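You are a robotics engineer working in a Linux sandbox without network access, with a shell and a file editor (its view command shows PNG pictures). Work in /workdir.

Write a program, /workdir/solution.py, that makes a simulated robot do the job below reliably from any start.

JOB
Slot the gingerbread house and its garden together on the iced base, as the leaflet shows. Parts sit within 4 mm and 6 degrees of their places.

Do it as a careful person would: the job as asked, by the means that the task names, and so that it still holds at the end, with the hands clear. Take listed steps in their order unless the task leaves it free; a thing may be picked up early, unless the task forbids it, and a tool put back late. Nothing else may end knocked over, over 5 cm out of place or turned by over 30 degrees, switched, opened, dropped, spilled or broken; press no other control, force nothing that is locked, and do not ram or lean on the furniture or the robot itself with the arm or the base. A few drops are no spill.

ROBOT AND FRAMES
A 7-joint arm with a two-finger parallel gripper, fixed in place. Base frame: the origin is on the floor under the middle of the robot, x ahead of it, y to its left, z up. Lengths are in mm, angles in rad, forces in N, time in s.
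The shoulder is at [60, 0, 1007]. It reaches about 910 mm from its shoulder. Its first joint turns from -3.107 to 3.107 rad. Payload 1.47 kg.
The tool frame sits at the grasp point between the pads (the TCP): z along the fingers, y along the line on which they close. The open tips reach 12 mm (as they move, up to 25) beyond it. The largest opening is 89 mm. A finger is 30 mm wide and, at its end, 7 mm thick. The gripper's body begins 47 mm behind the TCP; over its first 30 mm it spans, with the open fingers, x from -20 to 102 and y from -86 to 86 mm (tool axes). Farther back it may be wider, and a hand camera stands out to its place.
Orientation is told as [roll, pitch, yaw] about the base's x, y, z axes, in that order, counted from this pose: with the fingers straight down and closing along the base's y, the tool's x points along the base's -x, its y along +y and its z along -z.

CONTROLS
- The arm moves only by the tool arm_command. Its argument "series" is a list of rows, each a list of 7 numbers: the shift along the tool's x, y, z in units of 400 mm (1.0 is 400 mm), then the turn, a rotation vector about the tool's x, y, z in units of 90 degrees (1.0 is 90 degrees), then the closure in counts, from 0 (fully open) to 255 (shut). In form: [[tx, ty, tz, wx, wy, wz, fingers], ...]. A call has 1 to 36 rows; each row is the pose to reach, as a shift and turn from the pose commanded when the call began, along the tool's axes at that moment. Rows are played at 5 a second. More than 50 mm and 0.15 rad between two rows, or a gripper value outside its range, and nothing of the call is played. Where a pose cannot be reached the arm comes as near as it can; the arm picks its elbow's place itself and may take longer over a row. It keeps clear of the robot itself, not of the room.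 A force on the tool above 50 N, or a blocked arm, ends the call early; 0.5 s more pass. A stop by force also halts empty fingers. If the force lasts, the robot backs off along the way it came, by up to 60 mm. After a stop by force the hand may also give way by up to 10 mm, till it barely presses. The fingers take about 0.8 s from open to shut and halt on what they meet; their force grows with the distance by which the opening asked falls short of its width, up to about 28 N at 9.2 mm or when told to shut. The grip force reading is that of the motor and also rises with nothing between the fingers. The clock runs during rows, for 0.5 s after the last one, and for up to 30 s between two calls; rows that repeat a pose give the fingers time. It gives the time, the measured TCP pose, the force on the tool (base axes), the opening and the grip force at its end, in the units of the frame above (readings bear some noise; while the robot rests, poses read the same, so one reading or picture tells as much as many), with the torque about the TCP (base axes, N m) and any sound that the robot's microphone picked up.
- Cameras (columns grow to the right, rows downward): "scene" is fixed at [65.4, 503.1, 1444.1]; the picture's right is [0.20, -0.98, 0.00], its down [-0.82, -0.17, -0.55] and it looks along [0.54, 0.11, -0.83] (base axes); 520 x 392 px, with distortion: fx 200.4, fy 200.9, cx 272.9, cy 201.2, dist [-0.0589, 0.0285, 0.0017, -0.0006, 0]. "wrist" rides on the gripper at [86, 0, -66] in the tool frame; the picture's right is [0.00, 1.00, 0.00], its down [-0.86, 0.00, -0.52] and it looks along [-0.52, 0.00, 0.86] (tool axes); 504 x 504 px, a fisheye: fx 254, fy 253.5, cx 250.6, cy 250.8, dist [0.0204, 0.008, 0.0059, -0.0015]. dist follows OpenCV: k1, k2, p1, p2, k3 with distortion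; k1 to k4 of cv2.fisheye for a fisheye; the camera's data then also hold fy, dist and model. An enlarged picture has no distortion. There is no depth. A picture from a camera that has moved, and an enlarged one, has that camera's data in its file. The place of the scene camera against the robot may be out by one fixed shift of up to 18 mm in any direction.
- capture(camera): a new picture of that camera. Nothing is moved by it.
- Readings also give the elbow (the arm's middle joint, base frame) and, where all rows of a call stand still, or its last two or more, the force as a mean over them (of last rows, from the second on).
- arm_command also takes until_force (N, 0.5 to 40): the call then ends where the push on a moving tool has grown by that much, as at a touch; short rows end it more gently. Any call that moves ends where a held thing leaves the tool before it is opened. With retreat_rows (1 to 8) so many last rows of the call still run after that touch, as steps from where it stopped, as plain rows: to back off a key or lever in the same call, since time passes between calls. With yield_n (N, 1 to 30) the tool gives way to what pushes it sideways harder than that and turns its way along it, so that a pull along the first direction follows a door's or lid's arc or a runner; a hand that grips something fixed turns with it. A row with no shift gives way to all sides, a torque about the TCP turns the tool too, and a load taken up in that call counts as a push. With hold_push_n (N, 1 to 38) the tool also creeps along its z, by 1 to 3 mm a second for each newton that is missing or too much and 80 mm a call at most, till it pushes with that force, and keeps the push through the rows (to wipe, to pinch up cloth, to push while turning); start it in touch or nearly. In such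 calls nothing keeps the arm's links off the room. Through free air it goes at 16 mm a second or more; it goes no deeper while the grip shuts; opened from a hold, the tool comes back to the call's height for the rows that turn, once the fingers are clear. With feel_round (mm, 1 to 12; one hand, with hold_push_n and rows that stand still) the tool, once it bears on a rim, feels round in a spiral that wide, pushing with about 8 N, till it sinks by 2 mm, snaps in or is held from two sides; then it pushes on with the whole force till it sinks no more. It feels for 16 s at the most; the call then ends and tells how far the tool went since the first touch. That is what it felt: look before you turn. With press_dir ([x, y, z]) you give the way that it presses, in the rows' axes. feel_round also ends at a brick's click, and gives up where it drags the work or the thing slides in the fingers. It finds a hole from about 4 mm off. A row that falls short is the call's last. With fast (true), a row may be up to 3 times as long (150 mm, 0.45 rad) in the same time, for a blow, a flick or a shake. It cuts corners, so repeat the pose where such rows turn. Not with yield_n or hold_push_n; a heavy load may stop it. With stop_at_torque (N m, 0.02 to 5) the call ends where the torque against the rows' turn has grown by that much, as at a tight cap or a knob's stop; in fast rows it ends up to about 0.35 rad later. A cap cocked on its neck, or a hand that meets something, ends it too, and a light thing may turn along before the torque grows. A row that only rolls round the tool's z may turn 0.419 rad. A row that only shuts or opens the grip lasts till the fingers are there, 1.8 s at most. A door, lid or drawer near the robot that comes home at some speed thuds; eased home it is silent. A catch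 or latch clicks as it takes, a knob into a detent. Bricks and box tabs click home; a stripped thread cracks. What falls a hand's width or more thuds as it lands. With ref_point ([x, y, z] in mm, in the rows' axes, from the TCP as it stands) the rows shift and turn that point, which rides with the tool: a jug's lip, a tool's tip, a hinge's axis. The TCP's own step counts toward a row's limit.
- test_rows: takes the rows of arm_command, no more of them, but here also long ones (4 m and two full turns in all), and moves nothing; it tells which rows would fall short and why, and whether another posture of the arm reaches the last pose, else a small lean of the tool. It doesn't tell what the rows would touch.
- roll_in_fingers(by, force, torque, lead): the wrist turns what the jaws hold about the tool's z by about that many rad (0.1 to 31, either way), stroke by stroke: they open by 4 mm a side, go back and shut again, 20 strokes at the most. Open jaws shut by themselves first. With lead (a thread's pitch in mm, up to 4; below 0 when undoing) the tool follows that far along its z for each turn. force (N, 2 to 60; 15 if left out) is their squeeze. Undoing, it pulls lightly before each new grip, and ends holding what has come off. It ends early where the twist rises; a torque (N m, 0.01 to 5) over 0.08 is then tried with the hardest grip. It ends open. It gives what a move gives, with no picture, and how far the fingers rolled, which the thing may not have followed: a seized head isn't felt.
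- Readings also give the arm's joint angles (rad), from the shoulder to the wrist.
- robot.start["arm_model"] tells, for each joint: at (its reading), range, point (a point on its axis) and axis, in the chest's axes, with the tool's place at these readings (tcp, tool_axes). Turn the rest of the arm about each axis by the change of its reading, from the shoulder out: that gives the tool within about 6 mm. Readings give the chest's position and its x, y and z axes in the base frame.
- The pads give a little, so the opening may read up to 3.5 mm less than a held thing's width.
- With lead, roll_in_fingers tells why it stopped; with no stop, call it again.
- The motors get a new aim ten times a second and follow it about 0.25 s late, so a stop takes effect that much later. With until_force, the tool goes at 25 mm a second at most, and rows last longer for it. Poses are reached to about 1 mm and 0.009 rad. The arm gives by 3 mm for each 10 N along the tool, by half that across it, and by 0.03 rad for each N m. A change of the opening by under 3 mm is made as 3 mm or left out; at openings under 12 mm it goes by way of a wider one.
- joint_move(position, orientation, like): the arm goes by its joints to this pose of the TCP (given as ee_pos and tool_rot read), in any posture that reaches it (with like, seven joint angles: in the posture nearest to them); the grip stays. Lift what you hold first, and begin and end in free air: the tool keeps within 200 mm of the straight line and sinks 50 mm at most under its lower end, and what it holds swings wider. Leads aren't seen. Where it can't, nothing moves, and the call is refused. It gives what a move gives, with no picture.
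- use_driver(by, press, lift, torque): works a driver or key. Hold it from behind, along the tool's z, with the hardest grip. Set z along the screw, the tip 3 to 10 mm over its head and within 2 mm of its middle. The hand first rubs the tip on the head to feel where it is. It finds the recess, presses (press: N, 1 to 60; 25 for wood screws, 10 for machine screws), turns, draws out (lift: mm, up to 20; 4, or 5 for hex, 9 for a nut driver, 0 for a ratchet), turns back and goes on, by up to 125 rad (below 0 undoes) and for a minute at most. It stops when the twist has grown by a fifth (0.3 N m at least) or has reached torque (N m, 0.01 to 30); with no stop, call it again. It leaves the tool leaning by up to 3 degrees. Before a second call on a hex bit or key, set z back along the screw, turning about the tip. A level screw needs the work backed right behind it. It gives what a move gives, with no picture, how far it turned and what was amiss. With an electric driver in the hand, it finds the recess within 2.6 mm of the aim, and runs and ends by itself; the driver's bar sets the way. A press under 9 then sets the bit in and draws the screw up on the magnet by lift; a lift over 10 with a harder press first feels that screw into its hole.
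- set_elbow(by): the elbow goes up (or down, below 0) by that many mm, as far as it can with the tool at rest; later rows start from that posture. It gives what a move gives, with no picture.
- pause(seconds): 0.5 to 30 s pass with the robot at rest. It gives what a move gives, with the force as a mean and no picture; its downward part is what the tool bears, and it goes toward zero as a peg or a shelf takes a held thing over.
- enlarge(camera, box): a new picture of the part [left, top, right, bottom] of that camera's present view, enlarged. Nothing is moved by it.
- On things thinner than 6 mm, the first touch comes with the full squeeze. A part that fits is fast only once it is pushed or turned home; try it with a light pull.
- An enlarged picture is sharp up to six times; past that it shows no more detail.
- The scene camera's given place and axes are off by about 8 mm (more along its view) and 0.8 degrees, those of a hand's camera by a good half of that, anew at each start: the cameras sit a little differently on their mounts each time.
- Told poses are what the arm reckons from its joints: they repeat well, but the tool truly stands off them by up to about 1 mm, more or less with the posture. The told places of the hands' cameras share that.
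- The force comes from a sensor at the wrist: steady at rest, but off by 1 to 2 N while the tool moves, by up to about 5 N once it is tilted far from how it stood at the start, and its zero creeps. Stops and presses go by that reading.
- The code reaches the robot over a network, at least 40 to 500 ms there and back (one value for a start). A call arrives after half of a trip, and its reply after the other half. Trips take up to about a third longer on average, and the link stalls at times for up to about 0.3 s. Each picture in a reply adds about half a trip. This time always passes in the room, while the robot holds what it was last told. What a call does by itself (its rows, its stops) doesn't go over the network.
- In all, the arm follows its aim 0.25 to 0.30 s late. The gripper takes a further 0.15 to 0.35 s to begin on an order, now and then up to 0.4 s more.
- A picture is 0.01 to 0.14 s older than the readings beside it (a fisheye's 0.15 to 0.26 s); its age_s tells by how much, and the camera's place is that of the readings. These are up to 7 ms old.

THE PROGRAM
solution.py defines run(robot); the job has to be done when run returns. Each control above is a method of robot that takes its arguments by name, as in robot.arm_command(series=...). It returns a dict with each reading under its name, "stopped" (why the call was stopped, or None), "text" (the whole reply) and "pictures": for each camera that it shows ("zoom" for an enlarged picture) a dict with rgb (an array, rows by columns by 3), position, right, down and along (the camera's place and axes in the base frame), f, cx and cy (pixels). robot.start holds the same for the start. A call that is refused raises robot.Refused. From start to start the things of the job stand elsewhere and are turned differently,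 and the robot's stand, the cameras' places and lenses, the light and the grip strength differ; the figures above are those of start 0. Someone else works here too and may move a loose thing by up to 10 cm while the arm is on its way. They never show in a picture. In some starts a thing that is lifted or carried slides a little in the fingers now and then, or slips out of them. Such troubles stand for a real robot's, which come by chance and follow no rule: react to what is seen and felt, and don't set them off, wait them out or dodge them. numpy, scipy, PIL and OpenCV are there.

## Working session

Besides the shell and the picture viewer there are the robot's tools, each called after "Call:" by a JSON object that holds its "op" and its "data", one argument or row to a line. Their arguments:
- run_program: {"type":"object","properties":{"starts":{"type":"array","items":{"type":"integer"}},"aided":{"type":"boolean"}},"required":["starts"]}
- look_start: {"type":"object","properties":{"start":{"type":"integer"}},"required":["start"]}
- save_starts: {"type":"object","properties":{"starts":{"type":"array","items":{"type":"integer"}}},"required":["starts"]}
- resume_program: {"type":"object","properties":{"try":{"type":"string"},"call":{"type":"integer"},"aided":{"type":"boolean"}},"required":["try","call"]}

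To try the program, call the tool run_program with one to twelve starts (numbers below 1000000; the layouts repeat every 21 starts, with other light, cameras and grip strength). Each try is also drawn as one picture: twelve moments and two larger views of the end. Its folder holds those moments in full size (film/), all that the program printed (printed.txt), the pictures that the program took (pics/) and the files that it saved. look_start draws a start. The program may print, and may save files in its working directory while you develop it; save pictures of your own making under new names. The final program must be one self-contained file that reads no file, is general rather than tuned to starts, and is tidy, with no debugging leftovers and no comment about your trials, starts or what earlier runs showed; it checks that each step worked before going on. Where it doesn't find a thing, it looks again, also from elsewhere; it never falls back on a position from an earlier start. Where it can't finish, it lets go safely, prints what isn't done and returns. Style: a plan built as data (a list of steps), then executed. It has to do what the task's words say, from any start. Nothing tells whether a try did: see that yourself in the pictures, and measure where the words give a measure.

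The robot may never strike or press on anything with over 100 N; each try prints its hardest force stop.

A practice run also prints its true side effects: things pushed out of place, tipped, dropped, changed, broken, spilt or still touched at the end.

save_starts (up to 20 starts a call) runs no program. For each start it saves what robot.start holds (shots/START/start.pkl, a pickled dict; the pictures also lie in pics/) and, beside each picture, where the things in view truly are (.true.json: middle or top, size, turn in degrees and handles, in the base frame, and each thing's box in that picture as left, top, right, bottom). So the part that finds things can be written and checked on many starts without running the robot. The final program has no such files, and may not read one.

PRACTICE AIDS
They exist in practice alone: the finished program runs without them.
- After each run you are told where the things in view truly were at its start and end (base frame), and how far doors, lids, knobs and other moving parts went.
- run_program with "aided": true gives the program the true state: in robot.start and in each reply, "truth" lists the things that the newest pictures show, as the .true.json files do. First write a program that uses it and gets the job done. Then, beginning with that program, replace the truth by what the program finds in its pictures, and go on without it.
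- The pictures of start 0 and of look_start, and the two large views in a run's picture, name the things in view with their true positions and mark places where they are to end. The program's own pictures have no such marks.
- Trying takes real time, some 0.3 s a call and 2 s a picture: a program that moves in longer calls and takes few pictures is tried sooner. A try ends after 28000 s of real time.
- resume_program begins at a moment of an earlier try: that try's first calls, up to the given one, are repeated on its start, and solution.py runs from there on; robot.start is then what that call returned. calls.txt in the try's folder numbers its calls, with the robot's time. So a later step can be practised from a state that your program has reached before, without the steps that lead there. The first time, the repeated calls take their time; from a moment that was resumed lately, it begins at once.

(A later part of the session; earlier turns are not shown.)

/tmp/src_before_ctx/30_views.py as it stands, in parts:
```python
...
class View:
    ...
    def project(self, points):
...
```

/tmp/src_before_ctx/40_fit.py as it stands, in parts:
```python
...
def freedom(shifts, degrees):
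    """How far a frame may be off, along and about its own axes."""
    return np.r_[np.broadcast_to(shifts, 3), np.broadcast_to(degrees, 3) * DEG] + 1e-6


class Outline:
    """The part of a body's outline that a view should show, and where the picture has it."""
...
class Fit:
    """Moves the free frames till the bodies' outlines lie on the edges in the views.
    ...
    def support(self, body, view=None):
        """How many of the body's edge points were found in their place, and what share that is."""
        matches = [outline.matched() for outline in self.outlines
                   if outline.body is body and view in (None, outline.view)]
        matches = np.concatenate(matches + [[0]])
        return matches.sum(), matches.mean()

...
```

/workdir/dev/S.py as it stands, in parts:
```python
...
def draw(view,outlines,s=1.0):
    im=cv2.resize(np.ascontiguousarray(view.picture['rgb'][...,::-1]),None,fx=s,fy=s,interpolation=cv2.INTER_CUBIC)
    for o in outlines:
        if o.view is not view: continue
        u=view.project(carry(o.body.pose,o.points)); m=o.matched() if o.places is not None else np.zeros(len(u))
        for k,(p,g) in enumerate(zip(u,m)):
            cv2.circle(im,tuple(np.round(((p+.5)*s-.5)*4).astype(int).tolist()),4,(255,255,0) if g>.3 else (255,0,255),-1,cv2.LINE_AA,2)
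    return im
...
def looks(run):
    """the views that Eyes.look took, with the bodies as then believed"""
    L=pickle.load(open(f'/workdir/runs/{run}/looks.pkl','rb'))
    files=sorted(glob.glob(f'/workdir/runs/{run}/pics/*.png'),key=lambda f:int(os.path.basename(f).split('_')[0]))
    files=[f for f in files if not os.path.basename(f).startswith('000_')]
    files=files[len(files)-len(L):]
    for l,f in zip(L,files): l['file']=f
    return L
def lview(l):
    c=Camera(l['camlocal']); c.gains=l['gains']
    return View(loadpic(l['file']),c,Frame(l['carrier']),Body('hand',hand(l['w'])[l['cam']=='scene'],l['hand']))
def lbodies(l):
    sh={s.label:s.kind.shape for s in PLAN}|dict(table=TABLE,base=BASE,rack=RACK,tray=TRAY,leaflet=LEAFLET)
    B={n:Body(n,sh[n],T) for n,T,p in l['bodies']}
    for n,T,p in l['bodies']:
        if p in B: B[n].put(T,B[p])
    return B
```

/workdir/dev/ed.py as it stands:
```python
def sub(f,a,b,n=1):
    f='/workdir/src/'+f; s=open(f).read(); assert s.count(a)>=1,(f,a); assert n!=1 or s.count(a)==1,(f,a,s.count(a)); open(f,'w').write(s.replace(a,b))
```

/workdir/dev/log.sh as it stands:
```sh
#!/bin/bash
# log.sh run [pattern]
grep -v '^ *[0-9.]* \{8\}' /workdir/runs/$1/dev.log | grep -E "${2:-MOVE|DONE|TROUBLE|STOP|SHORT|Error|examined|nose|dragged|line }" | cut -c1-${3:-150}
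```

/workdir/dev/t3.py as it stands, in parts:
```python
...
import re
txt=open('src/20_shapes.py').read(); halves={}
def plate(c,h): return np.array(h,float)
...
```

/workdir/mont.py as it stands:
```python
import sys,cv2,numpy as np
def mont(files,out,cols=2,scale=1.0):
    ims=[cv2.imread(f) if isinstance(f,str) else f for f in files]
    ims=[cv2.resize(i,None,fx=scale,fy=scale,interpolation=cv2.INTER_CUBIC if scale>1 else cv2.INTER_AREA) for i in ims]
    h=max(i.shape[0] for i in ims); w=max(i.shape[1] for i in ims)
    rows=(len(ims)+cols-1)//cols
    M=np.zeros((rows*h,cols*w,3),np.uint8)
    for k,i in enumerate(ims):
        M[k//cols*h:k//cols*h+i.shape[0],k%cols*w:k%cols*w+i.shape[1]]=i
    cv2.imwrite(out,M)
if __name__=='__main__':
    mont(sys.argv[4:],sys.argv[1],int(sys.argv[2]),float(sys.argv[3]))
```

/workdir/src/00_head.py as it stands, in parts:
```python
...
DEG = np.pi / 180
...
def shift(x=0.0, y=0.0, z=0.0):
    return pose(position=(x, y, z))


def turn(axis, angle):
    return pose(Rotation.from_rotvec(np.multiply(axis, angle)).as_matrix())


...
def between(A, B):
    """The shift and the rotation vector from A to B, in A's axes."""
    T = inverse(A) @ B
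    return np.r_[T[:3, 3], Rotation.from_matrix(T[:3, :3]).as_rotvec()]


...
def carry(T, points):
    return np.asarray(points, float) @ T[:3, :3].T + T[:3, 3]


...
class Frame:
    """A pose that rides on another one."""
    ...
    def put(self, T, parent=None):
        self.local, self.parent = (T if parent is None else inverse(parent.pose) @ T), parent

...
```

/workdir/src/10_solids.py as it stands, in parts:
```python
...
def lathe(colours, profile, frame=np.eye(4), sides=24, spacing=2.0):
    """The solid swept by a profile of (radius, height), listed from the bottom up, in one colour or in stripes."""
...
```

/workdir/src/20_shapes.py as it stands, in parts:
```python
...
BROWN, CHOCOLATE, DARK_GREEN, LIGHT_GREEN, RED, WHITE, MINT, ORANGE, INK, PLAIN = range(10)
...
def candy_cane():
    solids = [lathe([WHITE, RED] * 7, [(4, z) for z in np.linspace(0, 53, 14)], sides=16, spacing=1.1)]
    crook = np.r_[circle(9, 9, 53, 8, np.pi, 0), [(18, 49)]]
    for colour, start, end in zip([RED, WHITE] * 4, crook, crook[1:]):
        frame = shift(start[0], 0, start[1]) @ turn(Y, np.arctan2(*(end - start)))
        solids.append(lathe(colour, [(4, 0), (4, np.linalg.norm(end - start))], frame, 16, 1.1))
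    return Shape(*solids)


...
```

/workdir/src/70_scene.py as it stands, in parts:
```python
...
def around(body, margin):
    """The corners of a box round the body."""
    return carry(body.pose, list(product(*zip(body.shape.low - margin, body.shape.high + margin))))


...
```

Call:
{"op": "run_program", "data": {
  "starts": [0,8],
  "aided": true
}}

```text
start 0: the program ran to its end; ended at 808 s after 404 calls; force stops 0; side effects: none; picture: runs/025_start0/film.png
truly, at the start (base frame, mm): iced house base middle [436.0, 403.0, 750.0], turned -50.0 degrees; gingerbread side wall middle [181.0, 676.0, 780.0], turned -47.0 degrees; gingerbread gable middle [225.0, 717.0, 803.0], turned -47.0 degrees; dark tree half middle [114.0, 660.0, 782.0], turned -47.0 degrees; light tree half middle [205.0, 562.0, 787.0], turned -47.0 degrees; gingerbread fence middle [93.0, 595.0, 767.0], turned -47.0 degrees; gingerbread roof panel middle [646.0, 259.0, 772.0], turned -46.0 degrees; candy cane middle [550.0, 196.0, 782.0], turned -46.0 degrees; gingerbread side wall middle [271.0, 580.0, 780.0], turned -47.0 degrees; gingerbread gable middle [314.0, 621.0, 803.0], turned -47.0 degrees; dark tree half middle [159.0, 612.0, 782.0], turned -47.0 degrees; light tree half middle [250.0, 514.0, 787.0], turned -47.0 degrees; gingerbread fence middle [183.0, 498.0, 767.0], turned -47.0 degrees; gingerbread roof panel middle [736.0, 167.0, 772.0], turned -46.0 degrees; candy cane middle [592.0, 153.0, 782.0], turned -46.0 degrees; chocolate door middle [97.0, 509.0, 773.0], turned -47.0 degrees
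truly, at the end (base frame, mm): iced house base middle [436.0, 403.0, 750.0], turned -50.0 degrees; gingerbread side wall middle [495.0, 394.0, 783.0], turned -141.0 degrees; gingerbread gable middle [435.0, 404.0, 806.0], turned -50.0 degrees; dark tree half middle [474.0, 303.0, 785.0], turned 130.0 degrees; light tree half middle [262.0, 521.0, 780.0], turned 141.0 degrees; gingerbread fence middle [93.0, 595.0, 767.0], turned -47.0 degrees; gingerbread roof panel middle [438.0, 463.0, 840.0], turned 130.0 degrees; candy cane middle [550.0, 196.0, 782.0], turned -46.0 degrees; gingerbread gable middle [497.0, 455.0, 806.0], turned 130.0 degrees; dark tree half middle [344.0, 460.0, 785.0], turned -50.0 degrees; light tree half middle [250.0, 514.0, 787.0], turned -47.0 degrees; gingerbread fence middle [183.0, 498.0, 767.0], turned -47.0 degrees; gingerbread roof panel middle [494.0, 396.0, 840.0], turned -50.0 degrees; candy cane middle [592.0, 153.0, 782.0], turned -46.0 degrees; chocolate door middle [426.0, 395.0, 776.0], turned 130.0 degrees; sugar snowman middle [419.0, 534.0, 781.0], turned -50.0 degrees
EXC SystemError('lost left light tree half')

start 8: the program ran to its end; ended at 1380 s after 932 calls; force stops 0; side effects: none; picture: runs/025_start8/film.png
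truly, at the start (base frame, mm): iced house base middle [530.0, 199.0, 750.0], turned -53.0 degrees; gingerbread side wall middle [385.0, 606.0, 780.0], turned -57.0 degrees; gingerbread gable middle [435.0, 639.0, 803.0], turned -57.0 degrees; dark tree half middle [316.0, 602.0, 782.0], turned -57.0 degrees; light tree half middle [389.0, 489.0, 787.0], turned -57.0 degrees; gingerbread fence middle [284.0, 540.0, 767.0], turned -57.0 degrees; gingerbread roof panel middle [752.0, 79.0, 772.0], turned -45.0 degrees; candy cane middle [657.0, 15.0, 782.0], turned -45.0 degrees; gingerbread side wall middle [457.0, 495.0, 780.0], turned -57.0 degrees; gingerbread gable middle [507.0, 528.0, 803.0], turned -57.0 degrees; dark tree half middle [352.0, 546.0, 782.0], turned -57.0 degrees; light tree half middle [425.0, 434.0, 787.0], turned -57.0 degrees; gingerbread fence middle [356.0, 430.0, 767.0], turned -57.0 degrees; gingerbread roof panel middle [843.0, -11.0, 772.0], turned -45.0 degrees; candy cane middle [699.0, -28.0, 782.0], turned -45.0 degrees; chocolate door middle [274.0, 455.0, 773.0], turned -57.0 degrees
truly, at the end (base frame, mm): iced house base middle [531.0, 199.0, 750.0], turned -53.0 degrees; gingerbread side wall middle [590.0, 188.0, 783.0], turned 37.0 degrees; gingerbread gable middle [531.0, 199.0, 806.0], turned 127.0 degrees; dark tree half middle [564.0, 97.0, 785.0], turned 127.0 degrees; light tree half middle [441.0, 259.0, 790.0], turned 37.0 degrees; gingerbread fence middle [284.0, 540.0, 767.0], turned -57.0 degrees; gingerbread roof panel middle [536.0, 257.0, 840.0], turned -53.0 degrees; candy cane middle [431.0, 215.0, 765.0], turned 64.0 degrees; gingerbread side wall middle [535.0, 259.0, 783.0], turned -143.0 degrees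; gingerbread gable middle [594.0, 247.0, 806.0], turned 127.0 degrees; dark tree half middle [440.0, 259.0, 785.0], turned -53.0 degrees; light tree half middle [564.0, 96.0, 790.0], turned 37.0 degrees; gingerbread fence middle [356.0, 430.0, 767.0], turned -57.0 degrees; gingerbread roof panel middle [588.0, 188.0, 840.0], turned -53.0 degrees; candy cane middle [699.0, -28.0, 782.0], turned -45.0 degrees; chocolate door middle [522.0, 192.0, 776.0], turned -53.0 degrees
EXC SystemError('lost left candy cane')
```

```bash
cd /workdir; dev/log.sh 025_start0 "MOVE|DONE|TROUBLE|STOP|SHORT|Error|examined|PROBE|SOUND" 140
```

```text
  76.2 MOVE left side wall
 133.6   STOP stopped in row 9: the force on the tool changed by as much as was aske [0.2, 0.1, -0.6] w 5.3
 133.6   PROBE [0. 0.] at [-0.28 -0.07 -0.72 -0.18  0.06 -0.05] F [-0.29  0.11 -0.2 ] end 2.5
 140.7   examined True [-0.2 -2.1 -1.2 -1.8  0.2  0.1] TRUE [-0.5 -0.4  0.2] yaw 0.2 tilt 0
 140.7 DONE left side wall [-0.18 -2.15 -1.18 -1.76  0.19  0.08]
 140.7 MOVE right side wall
 188.8   STOP stopped in row 7: the force on the tool changed by as much as was aske [-0.3, -0.1, 0.5] w 5.6
 188.8   PROBE [0. 0.] at [-0.11  0.16 -0.33 -0.1  -0.26  0.12] F [-0.01  0.14  0.9 ] end -1.7
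 196.0   examined True [-0.3 -0.1 -1.2 -0.   0.1  0.2] TRUE [-0.1 -1.3  0.2] yaw 0.1 tilt 0
 196.0 DONE right side wall [-0.3  -0.12 -1.22 -0.02  0.07  0.23]
 196.0 MOVE door
 202.8   SHORT [ 1.62  1.81 -2.68 -0.05  0.34 -0.22] [ 0.85  0.23  0.43  1.99 -0.    0.94 -0.59] low a turn about the tool's z of: [3.665, -
 235.4   PROBE [0. 0.] at [ 0.05 -0.43  8.75 -0.09 -0.18 -0.33] F [-0.89  4.11  9.6 ] end -0.9
 251.1   STOP stopped in row 9: the force on the tool changed by as much as was aske [-0.8, -0.2, 1.4] w 5.9
 251.1   PROBE [0.  0.5] at [-0.23  0.39 -0.17 -0.06 -0.09  0.  ] F [ 0.36 -0.04  1.4 ] end -1.4
 257.8   examined True [ 0.1  0.3 -1.3 -0.2 -1.   0.4] TRUE [ 1.2  0.6 -0.2] yaw -0.2 tilt 0
 257.8 DONE door [ 0.09  0.27 -1.28 -0.15 -1.05  0.42]
 257.8 MOVE back gable
 312.3   STOP stopped in row 9: the force on the tool changed by as much as was aske [-0.6, 0.1, 0.9] w 5.6
 312.3   PROBE [0. 0.] at [-0.11 -0.   -0.57 -0.02 -0.05  0.06] F [ 0.01 -0.14  0.9 ] end -1.0
 318.8   examined True [ 0.4 -0.6 -1.1 -0.4  0.1  0.1] TRUE [1.1 1.  0. ] yaw 0.2 tilt 0
 318.8 DONE back gable [ 0.4  -0.63 -1.11 -0.41  0.06  0.12]
 318.8 MOVE front gable
 358.2   PROBE [0. 0.] at [ 0.5  -0.27  9.99 -0.21  0.14 -0.51] F [0.58 0.69 1.7 ] end -2.5
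 365.3   PROBE [0.  0.5] at [ 0.83  1.36  9.29  0.12 -0.07  0.01] F [ 2.08 -0.94  2.1 ] end -2.5
 380.1   STOP stopped in row 6: the force on the tool changed by as much as was aske [-1.1, -0.2, 1.3] w 5.6
 380.1   PROBE [1.5 0. ] at [ 1.21  0.43  1.57  0.23 -0.25  0.05] F [-1.27 -0.12  1.3 ] end 2.5
 387.4   examined True [ 0.8  0.7 -1.3  0.3 -0.6 -0.1] TRUE [-1.3 -0.7  0.2] yaw 0.3 tilt 0
 387.4 DONE front gable [ 0.78  0.73 -1.32  0.27 -0.59 -0.08]
 387.4 MOVE snowman
 439.2   STOP stopped in row 10: the force on the tool changed by as much as was ask [-1.0, -0.3, 0.9] w 30.0
 439.2   PROBE [0. 0.] at [ 0.41  0.38 -0.72  0.2   0.03  0.11] F [-0.18 -0.37  0.9 ] end 1.0
 446.7   examined True [ 0.1  0.2  0.  -0.4  0.7 -1.2] 
 446.7 DONE snowman [ 0.07  0.24  0.04 -0.4   0.66 -1.19]
 446.7 MOVE left roof panel
 495.2   PROBE [0. 0.] at [ 0.14 -0.42 -1.93  0.15  0.07  0.14] F [0.66 0.06 2.52] end 0.0
 509.0   examined True [ 0.3 -0.3 -1.9  0.1  0.5  0. ] TRUE [0.8 0.6 1.7] yaw 0.3 tilt 40
 509.0 DONE left roof panel [ 0.28 -0.3  -1.92  0.09  0.49  0.02]
 509.0 MOVE right roof panel
 550.9   PROBE [0. 0.] at [-0.36  0.3  -1.92  0.32  0.16 -0.19] F [ 0.22 -0.16  1.75] end 0.0
 558.3   examined True [ 0.3  0.1 -2.2  0.2  1.7 -0.2] TRUE [-2.  -0.2 -0.3] yaw -0.5 tilt 40
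 558.3 DONE right roof panel [ 0.31  0.09 -2.2   0.19  1.73 -0.16]
 558.3 MOVE chimney
 596.2   PROBE [0. 0.] at [-0.28  0.23  3.93 -0.18 -0.13 -0.03] F [-0.51  0.17  2.1 ] end 0.0
 604.3   examined True [-0.5 -5.4  0.  -0.3  0.  -0.3] 
 616.7   examined True [-0.6 -5.7 -0.1 -0.8 -0.3 -1.3] 
 652.7   STOP stopped in row 5: the force on the tool changed by as much as was aske [-0.8, -0.4, 0.0] w 30.5
 652.7   PROBE [0. 0.] at [-0.13  0.26  0.53 -0.03 -0.1   0.07] F [-0.32 -0.38  0.4 ] end 0.0
 660.8   examined True [-0.8  0.8  0.3 -0.4  0.1 -0.1] 
 660.8 DONE chimney [-0.8   0.82  0.26 -0.42  0.1  -0.09]
 660.8 MOVE left dark tree half
 701.0   STOP stopped in row 8: the force on the tool changed by as much as was aske [-0.6, -0.3, -0.4] w 5.6
 701.0   PROBE [0. 0.] at [-0.25  0.09 -0.47  0.15  0.35 -0.02] F [0.13 0.15 0.1 ] end -1.0
 708.5   examined True [ 0.2 -0.  -1.2 -0.  -0.2  0.2] TRUE [-1.6  0.5  0.3] yaw 0.1 tilt 0
 708.5 DONE left dark tree half [ 0.19 -0.   -1.23 -0.   -0.17  0.18]
 708.5 MOVE right dark tree half
 752.8   STOP stopped in row 8: the force on the tool changed by as much as was aske [-0.5, -0.2, 0.2] w 5.6
 752.8   PROBE [0. 0.] at [-0.46 -0.12 -0.25  0.14  0.45 -0.02] F [-0.14 -0.01  0.7 ] end 0.5
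 759.9   examined True [ 0.1 -0.  -1.2  0.2 -0.1  0.4] TRUE [ 1.4 -0.5  0.2] yaw -0.2 tilt 0
 759.9 DONE right dark tree half [ 0.14 -0.04 -1.16  0.21 -0.14  0.44]
 759.9 MOVE left light tree half
 781.1   STOP stopped in row 6: the held thing left the tool; the commanded pose is  [-0.7, 0.1, -0.6] w 1.7
 781.1 TROUBLE the arm didn't get through
 805.2   examined False [-39.7 167.9  -4.7  -0.1  -0.  -86.1] 
    LOG('MOVE', part.name); r = _move(self, part, *a)
    self.eyes.look('scene'); self.eyes.look('wrist'); self.eyes.look('scene', around(self.base, 200)); raise SystemError('lost ' + part.name
SystemError: lost left light tree half
```

```bash
cd /workdir && dev/log.sh 025_start8 "MOVE|TROUBLE|STOP|SHORT|Error|examined|PROBE|SOUND" 130
```

```text
  65.0 MOVE left side wall
 106.4   PROBE [0. 0.] at [-0.03  0.06  8.42 -0.37 -0.22 -0.04] F [-0.53 -0.35  2.3 ] end 2.5
 113.2   PROBE [-1.1  0. ] at [-0.93  0.02  7.97 -0.1  -0.37 -0.04] F [-0.14  0.48  3.3 ] end 2.5
 123.1   PROBE [-1.8  0. ] at [-1.79  0.1   4.93 -0.04 -0.07  0.03] F [0.65 0.52 2.1 ] end -2.5
 133.7   STOP stopped in row 3: the force on the tool changed by as much as was aske [0.1, -0.3, 1.1] w 5.2
 133.7   PROBE [ 0.  -0.8] at [ 0.24 -0.6   4.06  0.19  0.04 -0.05] F [-0.44  0.08  1.6 ] end 2.5
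 150.0   PROBE [-1.2 -0.7] at [-1.07 -0.64 -3.03 -0.02 -0.11  0.07] F [0.14 0.02 0.1 ] end -2.5
 155.8   examined True [ 0.  -0.8 -1.4 -0.4 -0.  -0. ] TRUE [-1.4 -1.2 -0.6] yaw -0.4 tilt 0
 155.8 MOVE right side wall
 192.6   PROBE [0. 0.] at [ 0.36 -0.16  9.04 -0.24  0.02  0.03] F [0.76 0.17 2.3 ] end -2.5
 198.3   PROBE [0.3 0.5] at [ 0.07  0.94  8.88  0.15  0.25 -0.03] F [0.04 0.22 1.6 ] end -2.5
 204.7   PROBE [1.4 0.1] at [ 1.34 -0.23  8.5  -0.2   0.03 -0.05] F [ 0.44 -0.08  1.5 ] end -2.5
 210.3   PROBE [1.5 0.6] at [1.56 1.01 8.62 0.12 0.23 0.13] F [ 0.58 -0.06  1.3 ] end -2.5
 220.4   PROBE [2.2 0. ] at [2.62 0.55 4.49 0.18 0.   0.05] F [ 2.58 -0.09  1.4 ] end -2.5
 233.8   STOP stopped in row 8: the force on the tool changed by as much as was aske [-0.6, -0.5, 1.0] w 4.9
 233.8   PROBE [ 3.1 -0.2] at [ 3.01 -0.21  0.76  0.22  0.17 -0.02] F [-0.44  0.09  1.5 ] end 2.5
 240.2   examined True [ 0.2  0.3 -1.6  0.8 -0.4  0.5] TRUE [ 0.6 -0.1 -0.4] yaw -0.9 tilt 0
 240.2 MOVE door
 278.3   STOP stopped in row 9: the force on the tool changed by as much as was aske [-0.2, -0.1, 0.8] w 6.1
 278.3   PROBE [0. 0.] at [ 0.6   0.    0.    0.   -0.04 -0.14] F [-0.22 -0.46  1.2 ] end 0.6
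 284.4   examined True [-0.7 -0.3 -1.7 -0.9  1.8 -1. ] TRUE [-0.9  0.8 -0.8] yaw 0.5 tilt 0
 284.4 MOVE back gable
 333.3   STOP stopped in row 9: the force on the tool changed by as much as was aske [0.6, -0.3, 0.3] w 5.5
 333.3   PROBE [0. 0.] at [ 0.31 -0.28  0.04 -0.11  0.03  0.03] F [-0.12 -0.16  1.  ] end -1.6
 339.1   examined True [ 0.1  0.9 -1.4  0.7 -0.2  0.1] TRUE [ 0.9  0.  -0.7] yaw 0.5 tilt 0
 339.1 MOVE front gable
 389.6   STOP stopped in row 8: the force on the tool changed by as much as was aske [0.5, -0.6, -0.1] w 5.5
 389.6   PROBE [0. 0.] at [-0.1   0.08  0.1   0.03  0.09  0.21] F [-0.02  0.14  0.6 ] end -0.9
 395.2   examined True [-0.1  0.2 -1.2  0.3  0.3  0.1] TRUE [ 1.2 -0.1 -0.9] yaw 0.5 tilt 0
 395.2 MOVE snowman
 440.9   STOP stopped in row 7: the force on the tool changed by as much as was aske [-0.1, -0.2, 0.8] w 21.5
 440.9   PROBE [0. 0.] at [ 0.14  0.29  1.3   0.01 -0.05 -0.17] F [ 0.04 -0.28  1.  ] end -0.5
 448.4   examined True [-0.9 -0.4  0.2 -0.1  0.8 -0.2] 
 448.4 MOVE left roof panel
 486.7   STOP stopped in row 14: the force on the tool changed by as much as was ask [0.1, -0.3, -0.7] w 17.7
 486.7   PROBE [0. 0.] at [-0.18 -0.19 -1.41 -0.03  0.07  0.13] F [-0.52 -0.11  0.69] end 0.0
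 493.0   examined True [-0.3 -0.2 -2.5  0.2  0.4 -0. ] TRUE [-0.5  0.4  0.6] yaw -0.5 tilt 40
 493.0 MOVE right roof panel
 528.8   STOP stopped in row 11: the force on the tool changed by as much as was ask [0.3, 1.5, 1.0] w 17.1
 528.8   PROBE [0. 0.] at [0.15 0.3  0.   0.17 0.15 0.09] F [-0.29 -0.16  0.93] end 0.0
 544.1   examined True [ 1.3 -0.4 -1.1  0.   1.  -0.3] TRUE [-0.7  0.2 -0.8] yaw -0.1 tilt 40
 544.1 MOVE chimney
 578.5   STOP stopped in row 4: the force on the tool changed by as much as was aske [-0.1, -0.3, 0.7] w 30.4
 578.5   PROBE [0. 0.] at [-0.05  0.35  2.07  0.19 -0.28 -0.11] F [-0.3 -0.4  0.8] end 0.0
 585.7   examined True [ 0.4 -2.9 -0.8 -0.2  0.2 -0.3] 
 585.7 MOVE left dark tree half
 617.8   PROBE [0. 0.] at [-0.11  0.05  9.48 -0.09  0.25  0.05] F [ 0.15 -0.62  2.1 ] end -0.2
 625.2   PROBE [ 0.8 -0.1] at [ 0.74 -0.05  9.09 -0.03 -0.05  0.23] F [ 0.11 -0.84  3.9 ] end 0.0
 637.2   PROBE [-0.9 -0.3] at [-0.83 -0.68  5.21  0.17 -0.12 -0.05] F [ 0.19 -3.03 10.4 ] end -0.7
 645.5   PROBE [ 0.7 -0.9] at [ 0.12 -1.39  5.5   0.24 -0.17  0.02] F [ 0.32 -0.24  1.6 ] end -1.3
 656.0   PROBE [ 1.2 -0.9] at [ 0.59 -0.63  5.72  0.19 -0.21 -0.  ] F [ 0.13 -0.48  1.7 ] end -0.8
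 668.2   PROBE [ 1.8 -0.9] at [ 1.57 -0.86 -2.8   0.03 -0.19  0.02] F [-0.16  0.12  0.5 ] end 0.7
 674.2   examined True [ 0.7 -0.4 -1.9 -0.7 -1.3  1.3] TRUE [-1.2 -0.4  0. ] yaw -1.7 tilt 0
 674.2 MOVE right dark tree half
 714.7   STOP stopped in row 8: the force on the tool changed by as much as was aske [-0.2, -0.3, 1.3] w 4.9
 714.7   PROBE [0. 0.] at [ 0.16 -0.18  0.37 -0.14  0.04 -0.09] F [0.24 0.32 1.2 ] end -0.7
 720.6   examined True [ 1.6  1.2 -1.4  0.8 -0.8  1.7] TRUE [-1.  -1.2 -0.5] yaw -2.1 tilt 0
 720.6 MOVE left light tree half
 764.6   STOP stopped in row 8: the force on the tool changed by as much as was aske [-0.2, -0.6, 0.9] w 4.9
 764.6   PROBE [0. 0.] at [-0.01 -0.01 -0.02  0.11  0.16  0.12] F [-0.56 -0.07  0.8 ] end -0.1
 770.9   examined True [ 0.5  0.5 -1.1 -0.  -0.1 -1.7] TRUE [ 1.   0.  -0.8] yaw 1.2 tilt 0
 770.9 MOVE right light tree half
 811.9   PROBE [0. 0.] at [ 0.24  0.09  9.21 -0.19  0.04 -0.01] F [-0.46  0.23  3.5 ] end -0.7
 819.1   PROBE [-0.3 -0.4] at [-0.16 -0.42  8.64  0.29  0.01 -0.01] F [-1.12  0.35  4.7 ] end -0.8
 827.2   PROBE [-0.6  0.6] at [-0.11  0.66  8.84  0.15 -0.11  0.16] F [-0.64 -0.02  2.1 ] end -0.6
 840.3   STOP stopped in row 8: the force on the tool changed by as much as was aske [-0.1, 0.0, 1.1] w 4.9
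 840.3   PROBE [1.4 0. ] at [ 1.28 -0.45  0.01 -0.16  0.18  0.04] F [-0.14  0.48  0.9 ] end 0.4
 846.8   examined True [-1.3 -1.3 -0.8 -0.4  0.9  0.9] TRUE [ 0.8  1.4 -1.1] yaw -1.3 tilt 0
 846.8 MOVE left candy cane
 888.9   PROBE [0. 0.] at [-0.39 -0.54  8.12 -0.17  0.08 -0.06] F [0.12 0.16 1.5 ] end -0.1
 895.8   PROBE [0.3 0.1] at [ 0.3  -0.49  7.88 -0.18  0.13 -0.03] F [0.4  0.19 3.6 ] end 0.0
 905.2   PROBE [0.  0.3] at [0.09 0.53 7.94 0.08 0.08 0.04] F [0.03 0.86 4.5 ] end 0.0
 910.9   PROBE [-0.8  0.2] at [-0.64  0.22  7.88  0.09  0.1   0.1 ] F [0.38 0.33 2.8 ] end 0.1
 918.9   PROBE [0.9 0.1] at [ 0.84  0.19  7.92  0.08 -0.02  0.1 ] F [0.27 0.68 2.6 ] end 0.1
 925.8   PROBE [-1.3  0. ] at [-1.12  0.25  7.79  0.08  0.13  0.09] F [0.03 0.86 5.3 ] end 0.0
 935.3   PROBE [ 1.2 -0.4] at [ 1.09 -0.7   7.93 -0.01  0.09 -0.07] F [0.61 1.29 5.4 ] end 0.0
 941.0   PROBE [1.3 0.5] at [ 1.03  0.47  8.22 -0.04  0.14 -0.03] F [0.32 0.26 1.8 ] end -0.0
 951.3   PROBE [-0.2  0.9] at [ 0.29  1.09  7.66 -0.02 -0.06 -0.01] F [0.09 0.94 4.3 ] end 0.1
 959.1   PROBE [1.8 0.1] at [ 2.03  0.66  8.33  0.32  0.12 -0.13] F [0.43 1.05 3.5 ] end 0.1
 970.1   PROBE [-0.7  1. ] at [-0.48  0.81  8.11  0.05 -0.08 -0.08] F [-0.14  0.48  2.  ] end 0.2
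 977.0   PROBE [ 1.7 -0.2] at [ 1.54 -0.19  7.74 -0.03 -0.1   0.05] F [-0.06  0.42  2.5 ] end 0.3
 985.6   PROBE [0.1 0. ] at [-0.56 -0.19  7.45 -0.22  0.37  0.12] F [0.43 1.05 4.  ] end -0.1
 994.8   PROBE [1.1 1.3] at [ 0.84  1.01  7.45  0.1  -0.15  0.06] F [-0.7   0.41  2.  ] end 0.1
1002.8   PROBE [-1.3  1. ] at [-1.39  0.86  7.44  0.18  0.14 -0.19] F [0.23 0.96 3.2 ] end 0.2
1009.7   PROBE [0.3 0. ] at [ 0.55  0.43  8.08  0.2   0.1  -0.19] F [-0.14  0.48  2.1 ] end 0.4
1023.7   PROBE [-0.5  1.5] at [-0.57  0.98  7.55 -0.21 -0.09  0.02] F [-0.01  1.14  4.7 ] end 0.2
1033.7   PROBE [1.4 1.6] at [ 1.81  1.85  7.42 -0.15 -0.03  0.12] F [0.65 1.01 5.6 ] end -0.0
1043.6   PROBE [0.5 1.9] at [ 1.01  1.55  7.63 -0.06 -0.15 -0.16] F [0.43 0.56 2.6 ] end -0.1
1050.5   PROBE [-0.1  1.9] at [0.11 1.74 7.41 0.36 0.14 0.35] F [0.59 0.93 2.9 ] end -0.1
1052.2 TROUBLE the left candy cane won't go in
1070.8   PROBE [0. 0.] at [ 0.55 -0.04  7.52  0.15 -0.03  0.04] F [0.24 0.32 1.6 ] end -0.0
1082.5   PROBE [-0.4  0. ] at [-0.23 -0.37  7.58  0.2  -0.08  0.03] F [0.21 0.6  1.9 ] end 0.1
1090.3   PROBE [-0.5  0.3] at [-0.7  -0.43  7.55 -0.45  0.27 -0.  ] F [-0.02 -0.36  1.8 ] end 0.1
1102.0   PROBE [-0.3  0.5] at [-0.04  0.56  7.33 -0.06 -0.28  0.02] F [0.55 0.71 2.4 ] end -0.1
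1111.1   PROBE [-1.   0.3] at [-0.43  0.66  7.14  0.29  0.11  0.04] F [0.37 0.98 4.  ] end 0.0
1123.1   PROBE [1.1 0.2] at [ 1.08  0.19  7.08 -0.13 -0.04 -0.02] F [0.65 0.51 2.8 ] end 0.1
1132.1   PROBE [-1.3  0.1] at [-1.11  0.26  6.82 -0.05 -0.07  0.  ] F [0.04 0.22 1.8 ] end 0.2
1139.4   PROBE [ 0.6 -0.7] at [ 0.58 -0.81  6.97 -0.05 -0.08 -0.01] F [0.24 0.32 2.4 ] end -0.1
1153.5   PROBE [-1.6 -0.2] at [-1.72 -0.35  6.72 -0.05  0.04 -0.07] F [-0.06  0.42  2.9 ] end 0.1
1160.6   PROBE [0.7 0.8] at [ 0.63  0.6   7.1  -0.03  0.03 -0.08] F [0.48 0.14 1.5 ] end -0.1
1170.5   PROBE [ 1.6 -0.3] at [ 1.51 -0.47  6.7   0.09  0.09 -0.11] F [0.31 0.89 4.3 ] end 0.0
1178.4   PROBE [1.7 0.6] at [ 2.28  0.58  6.92  0.05 -0.01  0.37] F [0.21 1.1  3.3 ] end 0.0
1189.1   PROBE [-1.4  0.7] at [-1.79  0.31  6.81  0.06  0.09 -0.04] F [0.07 0.58 2.9 ] end 0.1
1197.5   PROBE [1.1 1. ] at [ 1.36  1.09  6.94  0.02  0.02 -0.08] F [0.33 0.76 3.6 ] end -0.0
1211.5   PROBE [-0.9  1.1] at [-0.82  1.28  6.48 -0.01 -0.13 -0.05] F [0.32 0.26 2.1 ] end -0.1
1219.8   PROBE [-0.3 -0.9] at [ 0.07 -1.05  6.5  -0.05 -0.11  0.05] F [-0.15  0.62  2.1 ] end 0.2
1229.0   PROBE [0.3 1.3] at [ 0.25  0.97  6.64 -0.22  0.28  0.15] F [0.33 0.76 2.4 ] end 0.0
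1239.7   PROBE [-1.  -0.8] at [-0.77 -0.98  6.25  0.04 -0.06 -0.13] F [0.42 1.69 5.1 ] end -0.1
1252.4   STOP stopped in row 5: the force on the tool changed by as much as was aske [-0.9, -0.8, 2.2] w 8.1
1252.4   PROBE [1.7 0.2] at [ 1.9  -0.3   4.34  0.02 -0.1  -0.07] F [0.75 0.81 2.4 ] end -0.1
1263.1   STOP stopped in row 2: the force on the tool changed by as much as was aske [0.3, -1.0, 0.0] w 8.1
1263.1   PROBE [0.5 1.6] at [ 0.37  1.56  4.67 -0.04 -0.06 -0.01] F [-0.28 -0.04  0.2 ] end 0.4
1264.9 TROUBLE the left candy cane won't go in
1285.3   STOP stopped in row 2: the force on the tool changed by as much as was aske [0.4, -0.9, 0.4] w 8.1
1285.3   PROBE [0. 0.] at [-0.12  0.09  4.34 -0.06  0.22 -0.05] F [-0.2 -0.1  0.4] end 0.4
1296.5   STOP stopped in row 4: the force on the tool changed by as much as was aske [-0.1, -0.9, 0.7] w 8.1
1296.5   PROBE [-0.8  0. ] at [-0.67 -0.1   4.18  0.15 -0.2  -0.06] F [0.24 0.32 1.  ] end -0.3
1307.2   PROBE [ 0.6 -0.1] at [ 0.42 -0.38  4.56 -0.1   0.23 -0.09] F [0.41 0.7  3.  ] end 0.0
1318.2   STOP stopped in row 4: the force on the tool changed by as much as was aske [0.5, -0.7, 1.1] w 8.1
1318.2   PROBE [0.8 0.3] at [ 1.08  0.69  4.1   0.06 -0.3  -0.08] F [-0.18 -0.24  1.3 ] end 0.5
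1334.9   STOP stopped in row 3: the force on the tool changed by as much as was aske [0.4, -0.8, 0.7] w 8.1
1334.9   PROBE [-0.1  0.6] at [-0.43  0.8   4.25  0.01  0.21  0.22] F [-0.06 -0.08  0.9 ] end -0.0
1349.3   STOP stopped in row 5: the force on the tool changed by as much as was aske [-1.5, -0.9, 5.3] w 8.1
1349.3   PROBE [-1.3  0.2] at [-0.83 -0.1   4.04  0.12 -0.26 -0.01] F [0.7  1.73 5.3 ] end 0.1
1361.4   STOP stopped in row 5: the force on the tool changed by as much as was aske [-0.1, -0.8, 1.3] w 8.1
1361.4   PROBE [0.5 0.4] at [ 0.64  0.37  3.82  0.2  -0.25  0.05] F [0.38 0.34 1.5 ] end -0.2
1366.9   examined False [-0. -0.  0. -0. -0.  0.] 
1366.9 TROUBLE the left candy cane isn't where it was put
1378.1   examined False [-0. -0.  0. -0.  0.  0.] 
    LOG('MOVE', part.name); r = _move(self, part, *a)
    self.eyes.look('scene'); self.eyes.look('wrist'); self.eyes.look('scene', around(self.base, 200)); raise SystemError('lost ' +
SystemError: lost left candy cane
```

```bash
cd /workdir && awk '$1>=759 && $1<=790' runs/025_start0/dev.log | cut -c1-200 | head -24; awk '$1>=846 && $1<=1400' runs/025_start8/dev.log | grep -E "grip|measured|closed|held" | cut -c1-170 | awk 'NR<14 || NR%4==0'
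```

```text
 759.9   fit090 1.2s base 964/0.94 left_side_wall 9/0.26 right_side_wall 0/0.12 door 2/0.04 back_gable 19/0.90 front_gable 2/0.15 left_roof_panel 33/0.97 right_roof_panel 91/0.74 left_dark_tree_half 3
 759.9         right dark tree half [ 0.14 -0.04 -1.16  0.21 -0.14  0.44] 
 759.9         base [-0.03  0.03 -0.13 -0.05  0.    0.05] 
 759.9         Frame [-0.08 -0.21  0.17 -0.01 -0.05 -0.02] 
 759.9   examined True [ 0.1 -0.  -1.2  0.2 -0.1  0.4] TRUE [ 1.4 -0.5  0.2] yaw -0.2 tilt 0
 759.9 DONE right dark tree half [ 0.14 -0.04 -1.16  0.21 -0.14  0.44]
 759.9 MOVE left light tree half
 759.9   grip (array([-25.,   0.,  42.]), array([1., 0., 0.]), 'lean 0 0 cost 4.4') 2.4s
 765.1   route [ 0. -0.  0.] [-0.  0.  0.] 0.1s
 768.6   fit091 0.3s rack 178/0.92 left_light_tree_half 121/0.94 right_light_tree_half 198/0.99 left_fence 93/0.89 right_fence 72/0.99
 768.6         rack [-0.4  -0.3  -0.01  0.   -0.01  0.03] 
 768.6   measured True TRUE [-2.  -0.9 -1. ] yaw 0.0 tilt 0
 771.1   fit092 0.2s rack 28/0.61 left_light_tree_half 114/0.99 right_light_tree_half 94/0.97 left_fence 80/0.92 right_fence 27/0.96
 771.1         left light tree half [-0.66 -0.42 -0.   -0.24  0.    0.6 ] 
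 771.1         rack [ 0.11  0.05  0.01 -0.    0.02 -0.14] 
 771.1   measured True TRUE [-1.2 -0.6 -1. ] yaw -0.4 tilt 0
 775.2   guarded True None [-0.5, 0.0, -0.6]
 776.6   closed 5.6 F 10.4 joints [ 1.41  0.63 -0.07  1.68  0.06  0.84  2.13]
 779.0   route [-0.  0. 70.] [-0. -0.  0.] 0.2s
 781.1   STOP stopped in row 6: the held thing left the tool; the commanded pose is  [-0.7, 0.1, -0.6] w 1.7
 781.1 TROUBLE the arm didn't get through
 787.1   fit093 0.3s rack 298/0.79 right_light_tree_half 89/0.83 left_fence 98/0.92 right_fence 101/0.98
 787.1         rack [-0.9   0.33 -1.41  0.19 -0.09  0.21] 
 787.1   route [-0.  0.  0.] [ 0.  0. 35.] 0.1s
 846.8   grip (array([12.,  0., 69.]), array([-1. ,  0. ,  0.2]), 'lean 12 10 cost 3.7') 1.6s
 856.2   measured True TRUE [-1.3  0.4 -1.5] yaw 0.3 tilt 2
 859.0   measured True TRUE [-1.1 -0.  -1.4] yaw -0.2 tilt 2
 863.7   closed 8.1 F 27.8 joints [-0.36  0.77  0.45  1.42 -0.16  1.16 -2.29]
 874.5   held [-2.94 -1.44 25.3  -0.34  0.14  0.05] IH [-0.2 -0.3 -0.  -0.  -0.   0. ] w 8.1 TRUE [ 0.3 -0.4  0.2] yaw -0.4 tilt 3
 878.8   held [ 0.22  0.25 13.28  0.34 -0.09  0.02] IH [-0.2 -0.1 -0.  -0.  -0.   0. ] w 8.1 TRUE [ 0.6 -0.3 -0.5] yaw -0.4 tilt 3
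 890.5   held [-0.25  0.49 12.47 -0.07  0.07 -0.05] IH [-0.2 -0.2 -0.  -0.  -0.   0. ] w 8.1 TRUE [ 0.3 -0.2  0.2] yaw -0.4 tilt 3
 897.4   held [ 0.96  0.44 12.24  0.2  -0.38 -0.03] IH [-0.2 -0.2 -0.  -0.  -0.   0. ] w 8.1 TRUE [ 0.7  0.2 -0.5] yaw -0.3 tilt 4
 906.8   held [ 0.29  1.25 11.26  0.09 -0.01  0.1 ] IH [-0.1 -0.2 -0.  -0.  -0.   0. ] w 8.1 TRUE [0.4 0.1 0.5] yaw 0.5 tilt 3
 912.5   held [-1.32  0.33 11.62  0.08 -0.02  0.1 ] IH [-0.1 -0.2 -0.  -0.  -0.   0. ] w 8.1 TRUE [0.7 0.8 0.1] yaw 0.5 tilt 3
 920.5   held [ 1.61  0.09 11.55  0.08 -0.04  0.09] IH [-0.1 -0.1 -0.  -0.  -0.   0. ] w 8.1 TRUE [ 0.8 -0.3  0.3] yaw 0.5 tilt 3
 927.4   held [-1.31 -0.4  11.57 -0.4  -0.19 -0.4 ] IH [-0.1 -0.3 -0.  -0.  -0.   0. ] w 8.1 TRUE [ 0.7 -0.2  0.2] yaw 0.0 tilt 3
 936.9   held [ 1.45  0.09 11.4   0.07  0.08 -0.05] IH [-0.  -0.2 -0.  -0.  -0.   0. ] w 8.1 TRUE [ 0.8 -0.1  0.5] yaw -0.4 tilt 3
 960.7   held [ 1.54 -0.09 12.51 -0.06 -0.08  0.39] IH [ 0.1 -0.2 -0.  -0.  -0.   0. ] w 8.1 TRUE [0.7 0.  0.2] yaw 0.2 tilt 3
 996.5   held [ 1.32  1.59 11.95  0.07 -0.26  0.11] IH [ 0.1 -0.2 -0.  -0.  -0.   0. ] w 8.1 TRUE [ 1.1 -0.1  0.6] yaw 0.5 tilt 4
1035.5   held [ 1.31  1.36 11.43 -0.17 -0.15 -0.37] IH [ 0.2 -0.2 -0.  -0.  -0.   0. ] w 8.1 TRUE [ 0.9 -0.   0.2] yaw -0.0 tilt 4
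1063.9   held [-0.16 -0.03 13.29 -0.25 -0.2  -0.18] IH [ 0.2 -0.2 -0.  -0.  -0.   0. ] w 8.1 TRUE [0.3 0.4 0.1] yaw -0.2 tilt 4
1103.6   held [-0.03  0.25 12.47 -0.17 -0.23  0.06] IH [ 0.3 -0.2 -0.  -0.  -0.   0. ] w 8.1 TRUE [ 0.2 -0.1  0.1] yaw 0.6 tilt 4
1141.0   held [ 0.92 -0.94 12.04  0.29  0.16 -0.01] IH [ 0.6 -0.3 -0.  -0.  -0.   0. ] w 8.1 TRUE [0.7 0.3 0.9] yaw -0.3 tilt 4
1180.0   held [ 1.65  0.59 12.3   0.    0.03  0.43] IH [ 0.7 -0.4 -0.  -0.  -0.   0. ] w 8.1 TRUE [0.5 0.8 1.5] yaw 0.2 tilt 4
1221.6   held [-0.04 -0.48 11.85 -0.05 -0.12  0.06] IH [ 0.8 -0.3 -0.  -0.  -0.   0. ] w 8.1 TRUE [-0.4  0.6  1.7] yaw 0.6 tilt 4
1264.9   held [ 0.29  1.86 12.44 -0.04 -0.07  0.  ] IH [ 2.6 -0.1 -0.  -0.  -0.   0. ] w 8.1 TRUE [-0.4 -0.1  4.3] yaw 0.6 tilt 5
1298.5   held [-1.19  0.47 12.56 -0.1   0.23 -0.09] IH [ 2.6 -0.  -0.  -0.  -0.   0. ] w 8.1 TRUE [-0.9  0.1  4.3] yaw -0.3 tilt 5
1351.3   held [-1.42  0.04 12.79 -0.14  0.16 -0.01] IH [ 2.7 -0.2 -0.  -0.  -0.   0. ] w 8.1 TRUE [-1.4  0.1  4.1] yaw 0.6 tilt 5
```

```bash
cd /workdir && cat > dev/t11.py <<'E'
exec(open('/workdir/dev/S.py').read())
run='025_start8'; L=looks(run); ims=[]
for k,l in enumerate(L):
    if 855<l['t']<880 or 897<l['t']<898:
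        v,B=lview(l),lbodies(L[k+1] if l['t']>860 or l['t']<857 else l); c=B['left candy cane']
        if l['t']>860: B=lbodies(l); c=B['left candy cane']
        o=Outline(v,c,[c]); im=draw(v,[o]); raw=np.ascontiguousarray(v.picture['rgb'][...,::-1])
        u=v.project(around(c,6)); m=((u.min(0)+u.max(0))/2).astype(int); h=int(np.ptp(u,axis=0).max()/2)
        crop=lambda a: cv2.resize(cv2.getRectSubPix(a,(2*h,2*h),tuple(map(float,m))),(300,300),interpolation=cv2.INTER_CUBIC)
        ims.append(np.vstack([crop(raw),crop(im)])); print(l['t'],l['cam'],h)
cv2.imwrite('/workdir/v/a.png',np.hstack(ims[:6]))
E
python3 dev/t11.py
```

```text
856.2 wrist 38
859.0 wrist 118
874.5 wrist 187
874.5 scene 49
878.8 wrist 172
897.4 wrist 171
897.4 scene 48
```

View /workdir/v/a.png

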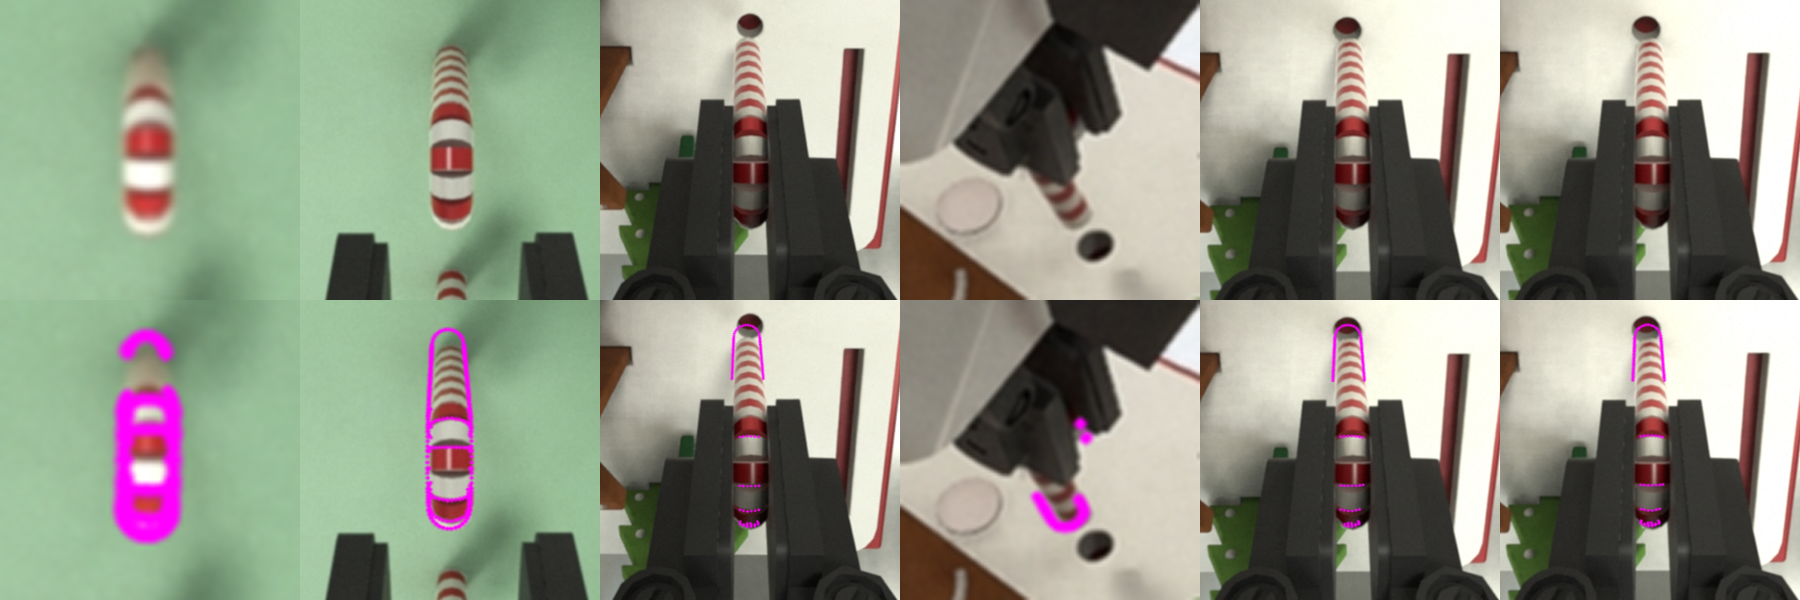

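```bash
cd /workdir && python3 - <<'E'
import sys; sys.path.insert(0,'/workdir/dev')
from ed import sub
sub('20_shapes.py','''    solids = [lathe([WHITE, RED] * 7, [(4, z) for z in np.linspace(0, 53, 14)], sides=16, spacing=1.1)]
''','''    shaft = [(4, z) for z in np.linspace(0, 53, 14)]
    solids = [lathe([WHITE, RED] * 7, shaft, sides=16, spacing=1.1)]
    solids += [lathe(RED, shaft[k:k + 2], sides=16, spacing=1.1) for k in range(1, 13, 2)]
''')
E
cat > dev/t11.py <<'E'
exec(open('/workdir/dev/S.py').read())
run='025_start8'; L=looks(run); ims=[]
for k,l in enumerate(L):
    if l['cam']=='wrist' and any(abs(l['t']-t)<0.2 for t in (874.5,878.8,1103.6,1221.6,1298.5)):
        v,B=lview(l),lbodies(l); c=B['left candy cane']; T0=c.pose; res=[]
        for p in (-4,0,4):
            h=Frame(T0@shift(9,0,54)); c.put(T0,h); H0=h.local; h.local=H0@turn(Y,p*DEG)
            f=Fit([v],[c],{h:freedom((1.5,.4,.02),(.15,3,.15))},list(B.values()),2.5,{h:H0})
            res.append((f.support(c)[0],c.pose,f)); print(l['t'],p,np.round(f.support(c),2),between(T0,c.pose)*[1,1,1,57,57,57])
        _,T,f=max(res,key=lambda r:r[0]); c.put(T)
        im=draw(v,f.outlines,2)
        u=2*v.project(carry(T,[(0,0,0),(0,0,45)])); m=u.mean(0); h=220
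        ims.append(cv2.getRectSubPix(im,(300,2*h),tuple(map(float,m))))
cv2.imwrite('/workdir/v/a.png',np.hstack(ims[:6]))
E
python3 dev/t11.py
```

```text
874.5 -4 [43.88  0.26] [ 2.89 -0.82 -0.38 -0.07 -2.85  0.02]
874.5 0 [48.12  0.3 ] [ 3.89 -0.53 -0.46 -0.05 -3.65  0.01]
874.5 4 [26.77  0.15] [ 1.51 -0.27 -0.22 -0.02 -1.52  0.01]
878.8 -4 [38.35  0.24] [ 4.77 -0.24 -0.52 -0.02 -4.23  0.  ]
878.8 0 [39.93  0.25] [ 4.76 -0.23 -0.52 -0.02 -4.24  0.  ]
878.8 4 [33.69  0.19] [ 0.52 -0.51 -0.1  -0.04 -0.64  0.01]
1103.6 -4 [42.97  0.27] [ 2.6  -0.58 -0.32 -0.06 -2.3   0.01]
1103.6 0 [40.48  0.27] [ 5.16 -0.07 -0.54 -0.01 -4.47  0.  ]
1103.6 4 [39.98  0.23] [ 1.63 -0.4  -0.21 -0.03 -1.44  0.01]
1221.6 -4 [49.07  0.33] [ 4.5  -0.05 -0.48 -0.01 -3.83 -0.  ]
1221.6 0 [40.31  0.28] [ 5.26  0.09 -0.54  0.   -4.47 -0.  ]
1221.6 4 [26.83  0.16] [ 3.26 -0.08 -0.37 -0.01 -2.77  0.  ]
1298.5 -4 [35.64  0.28] [ 4.72 -0.34 -0.5  -0.04 -3.98  0.01]
1298.5 0 [37.53  0.28] [ 3.69 -0.56 -0.41 -0.06 -3.12  0.01]
1298.5 4 [16.74  0.1 ] [-2.48 -0.27  0.36 -0.03  2.06  0.01]
```

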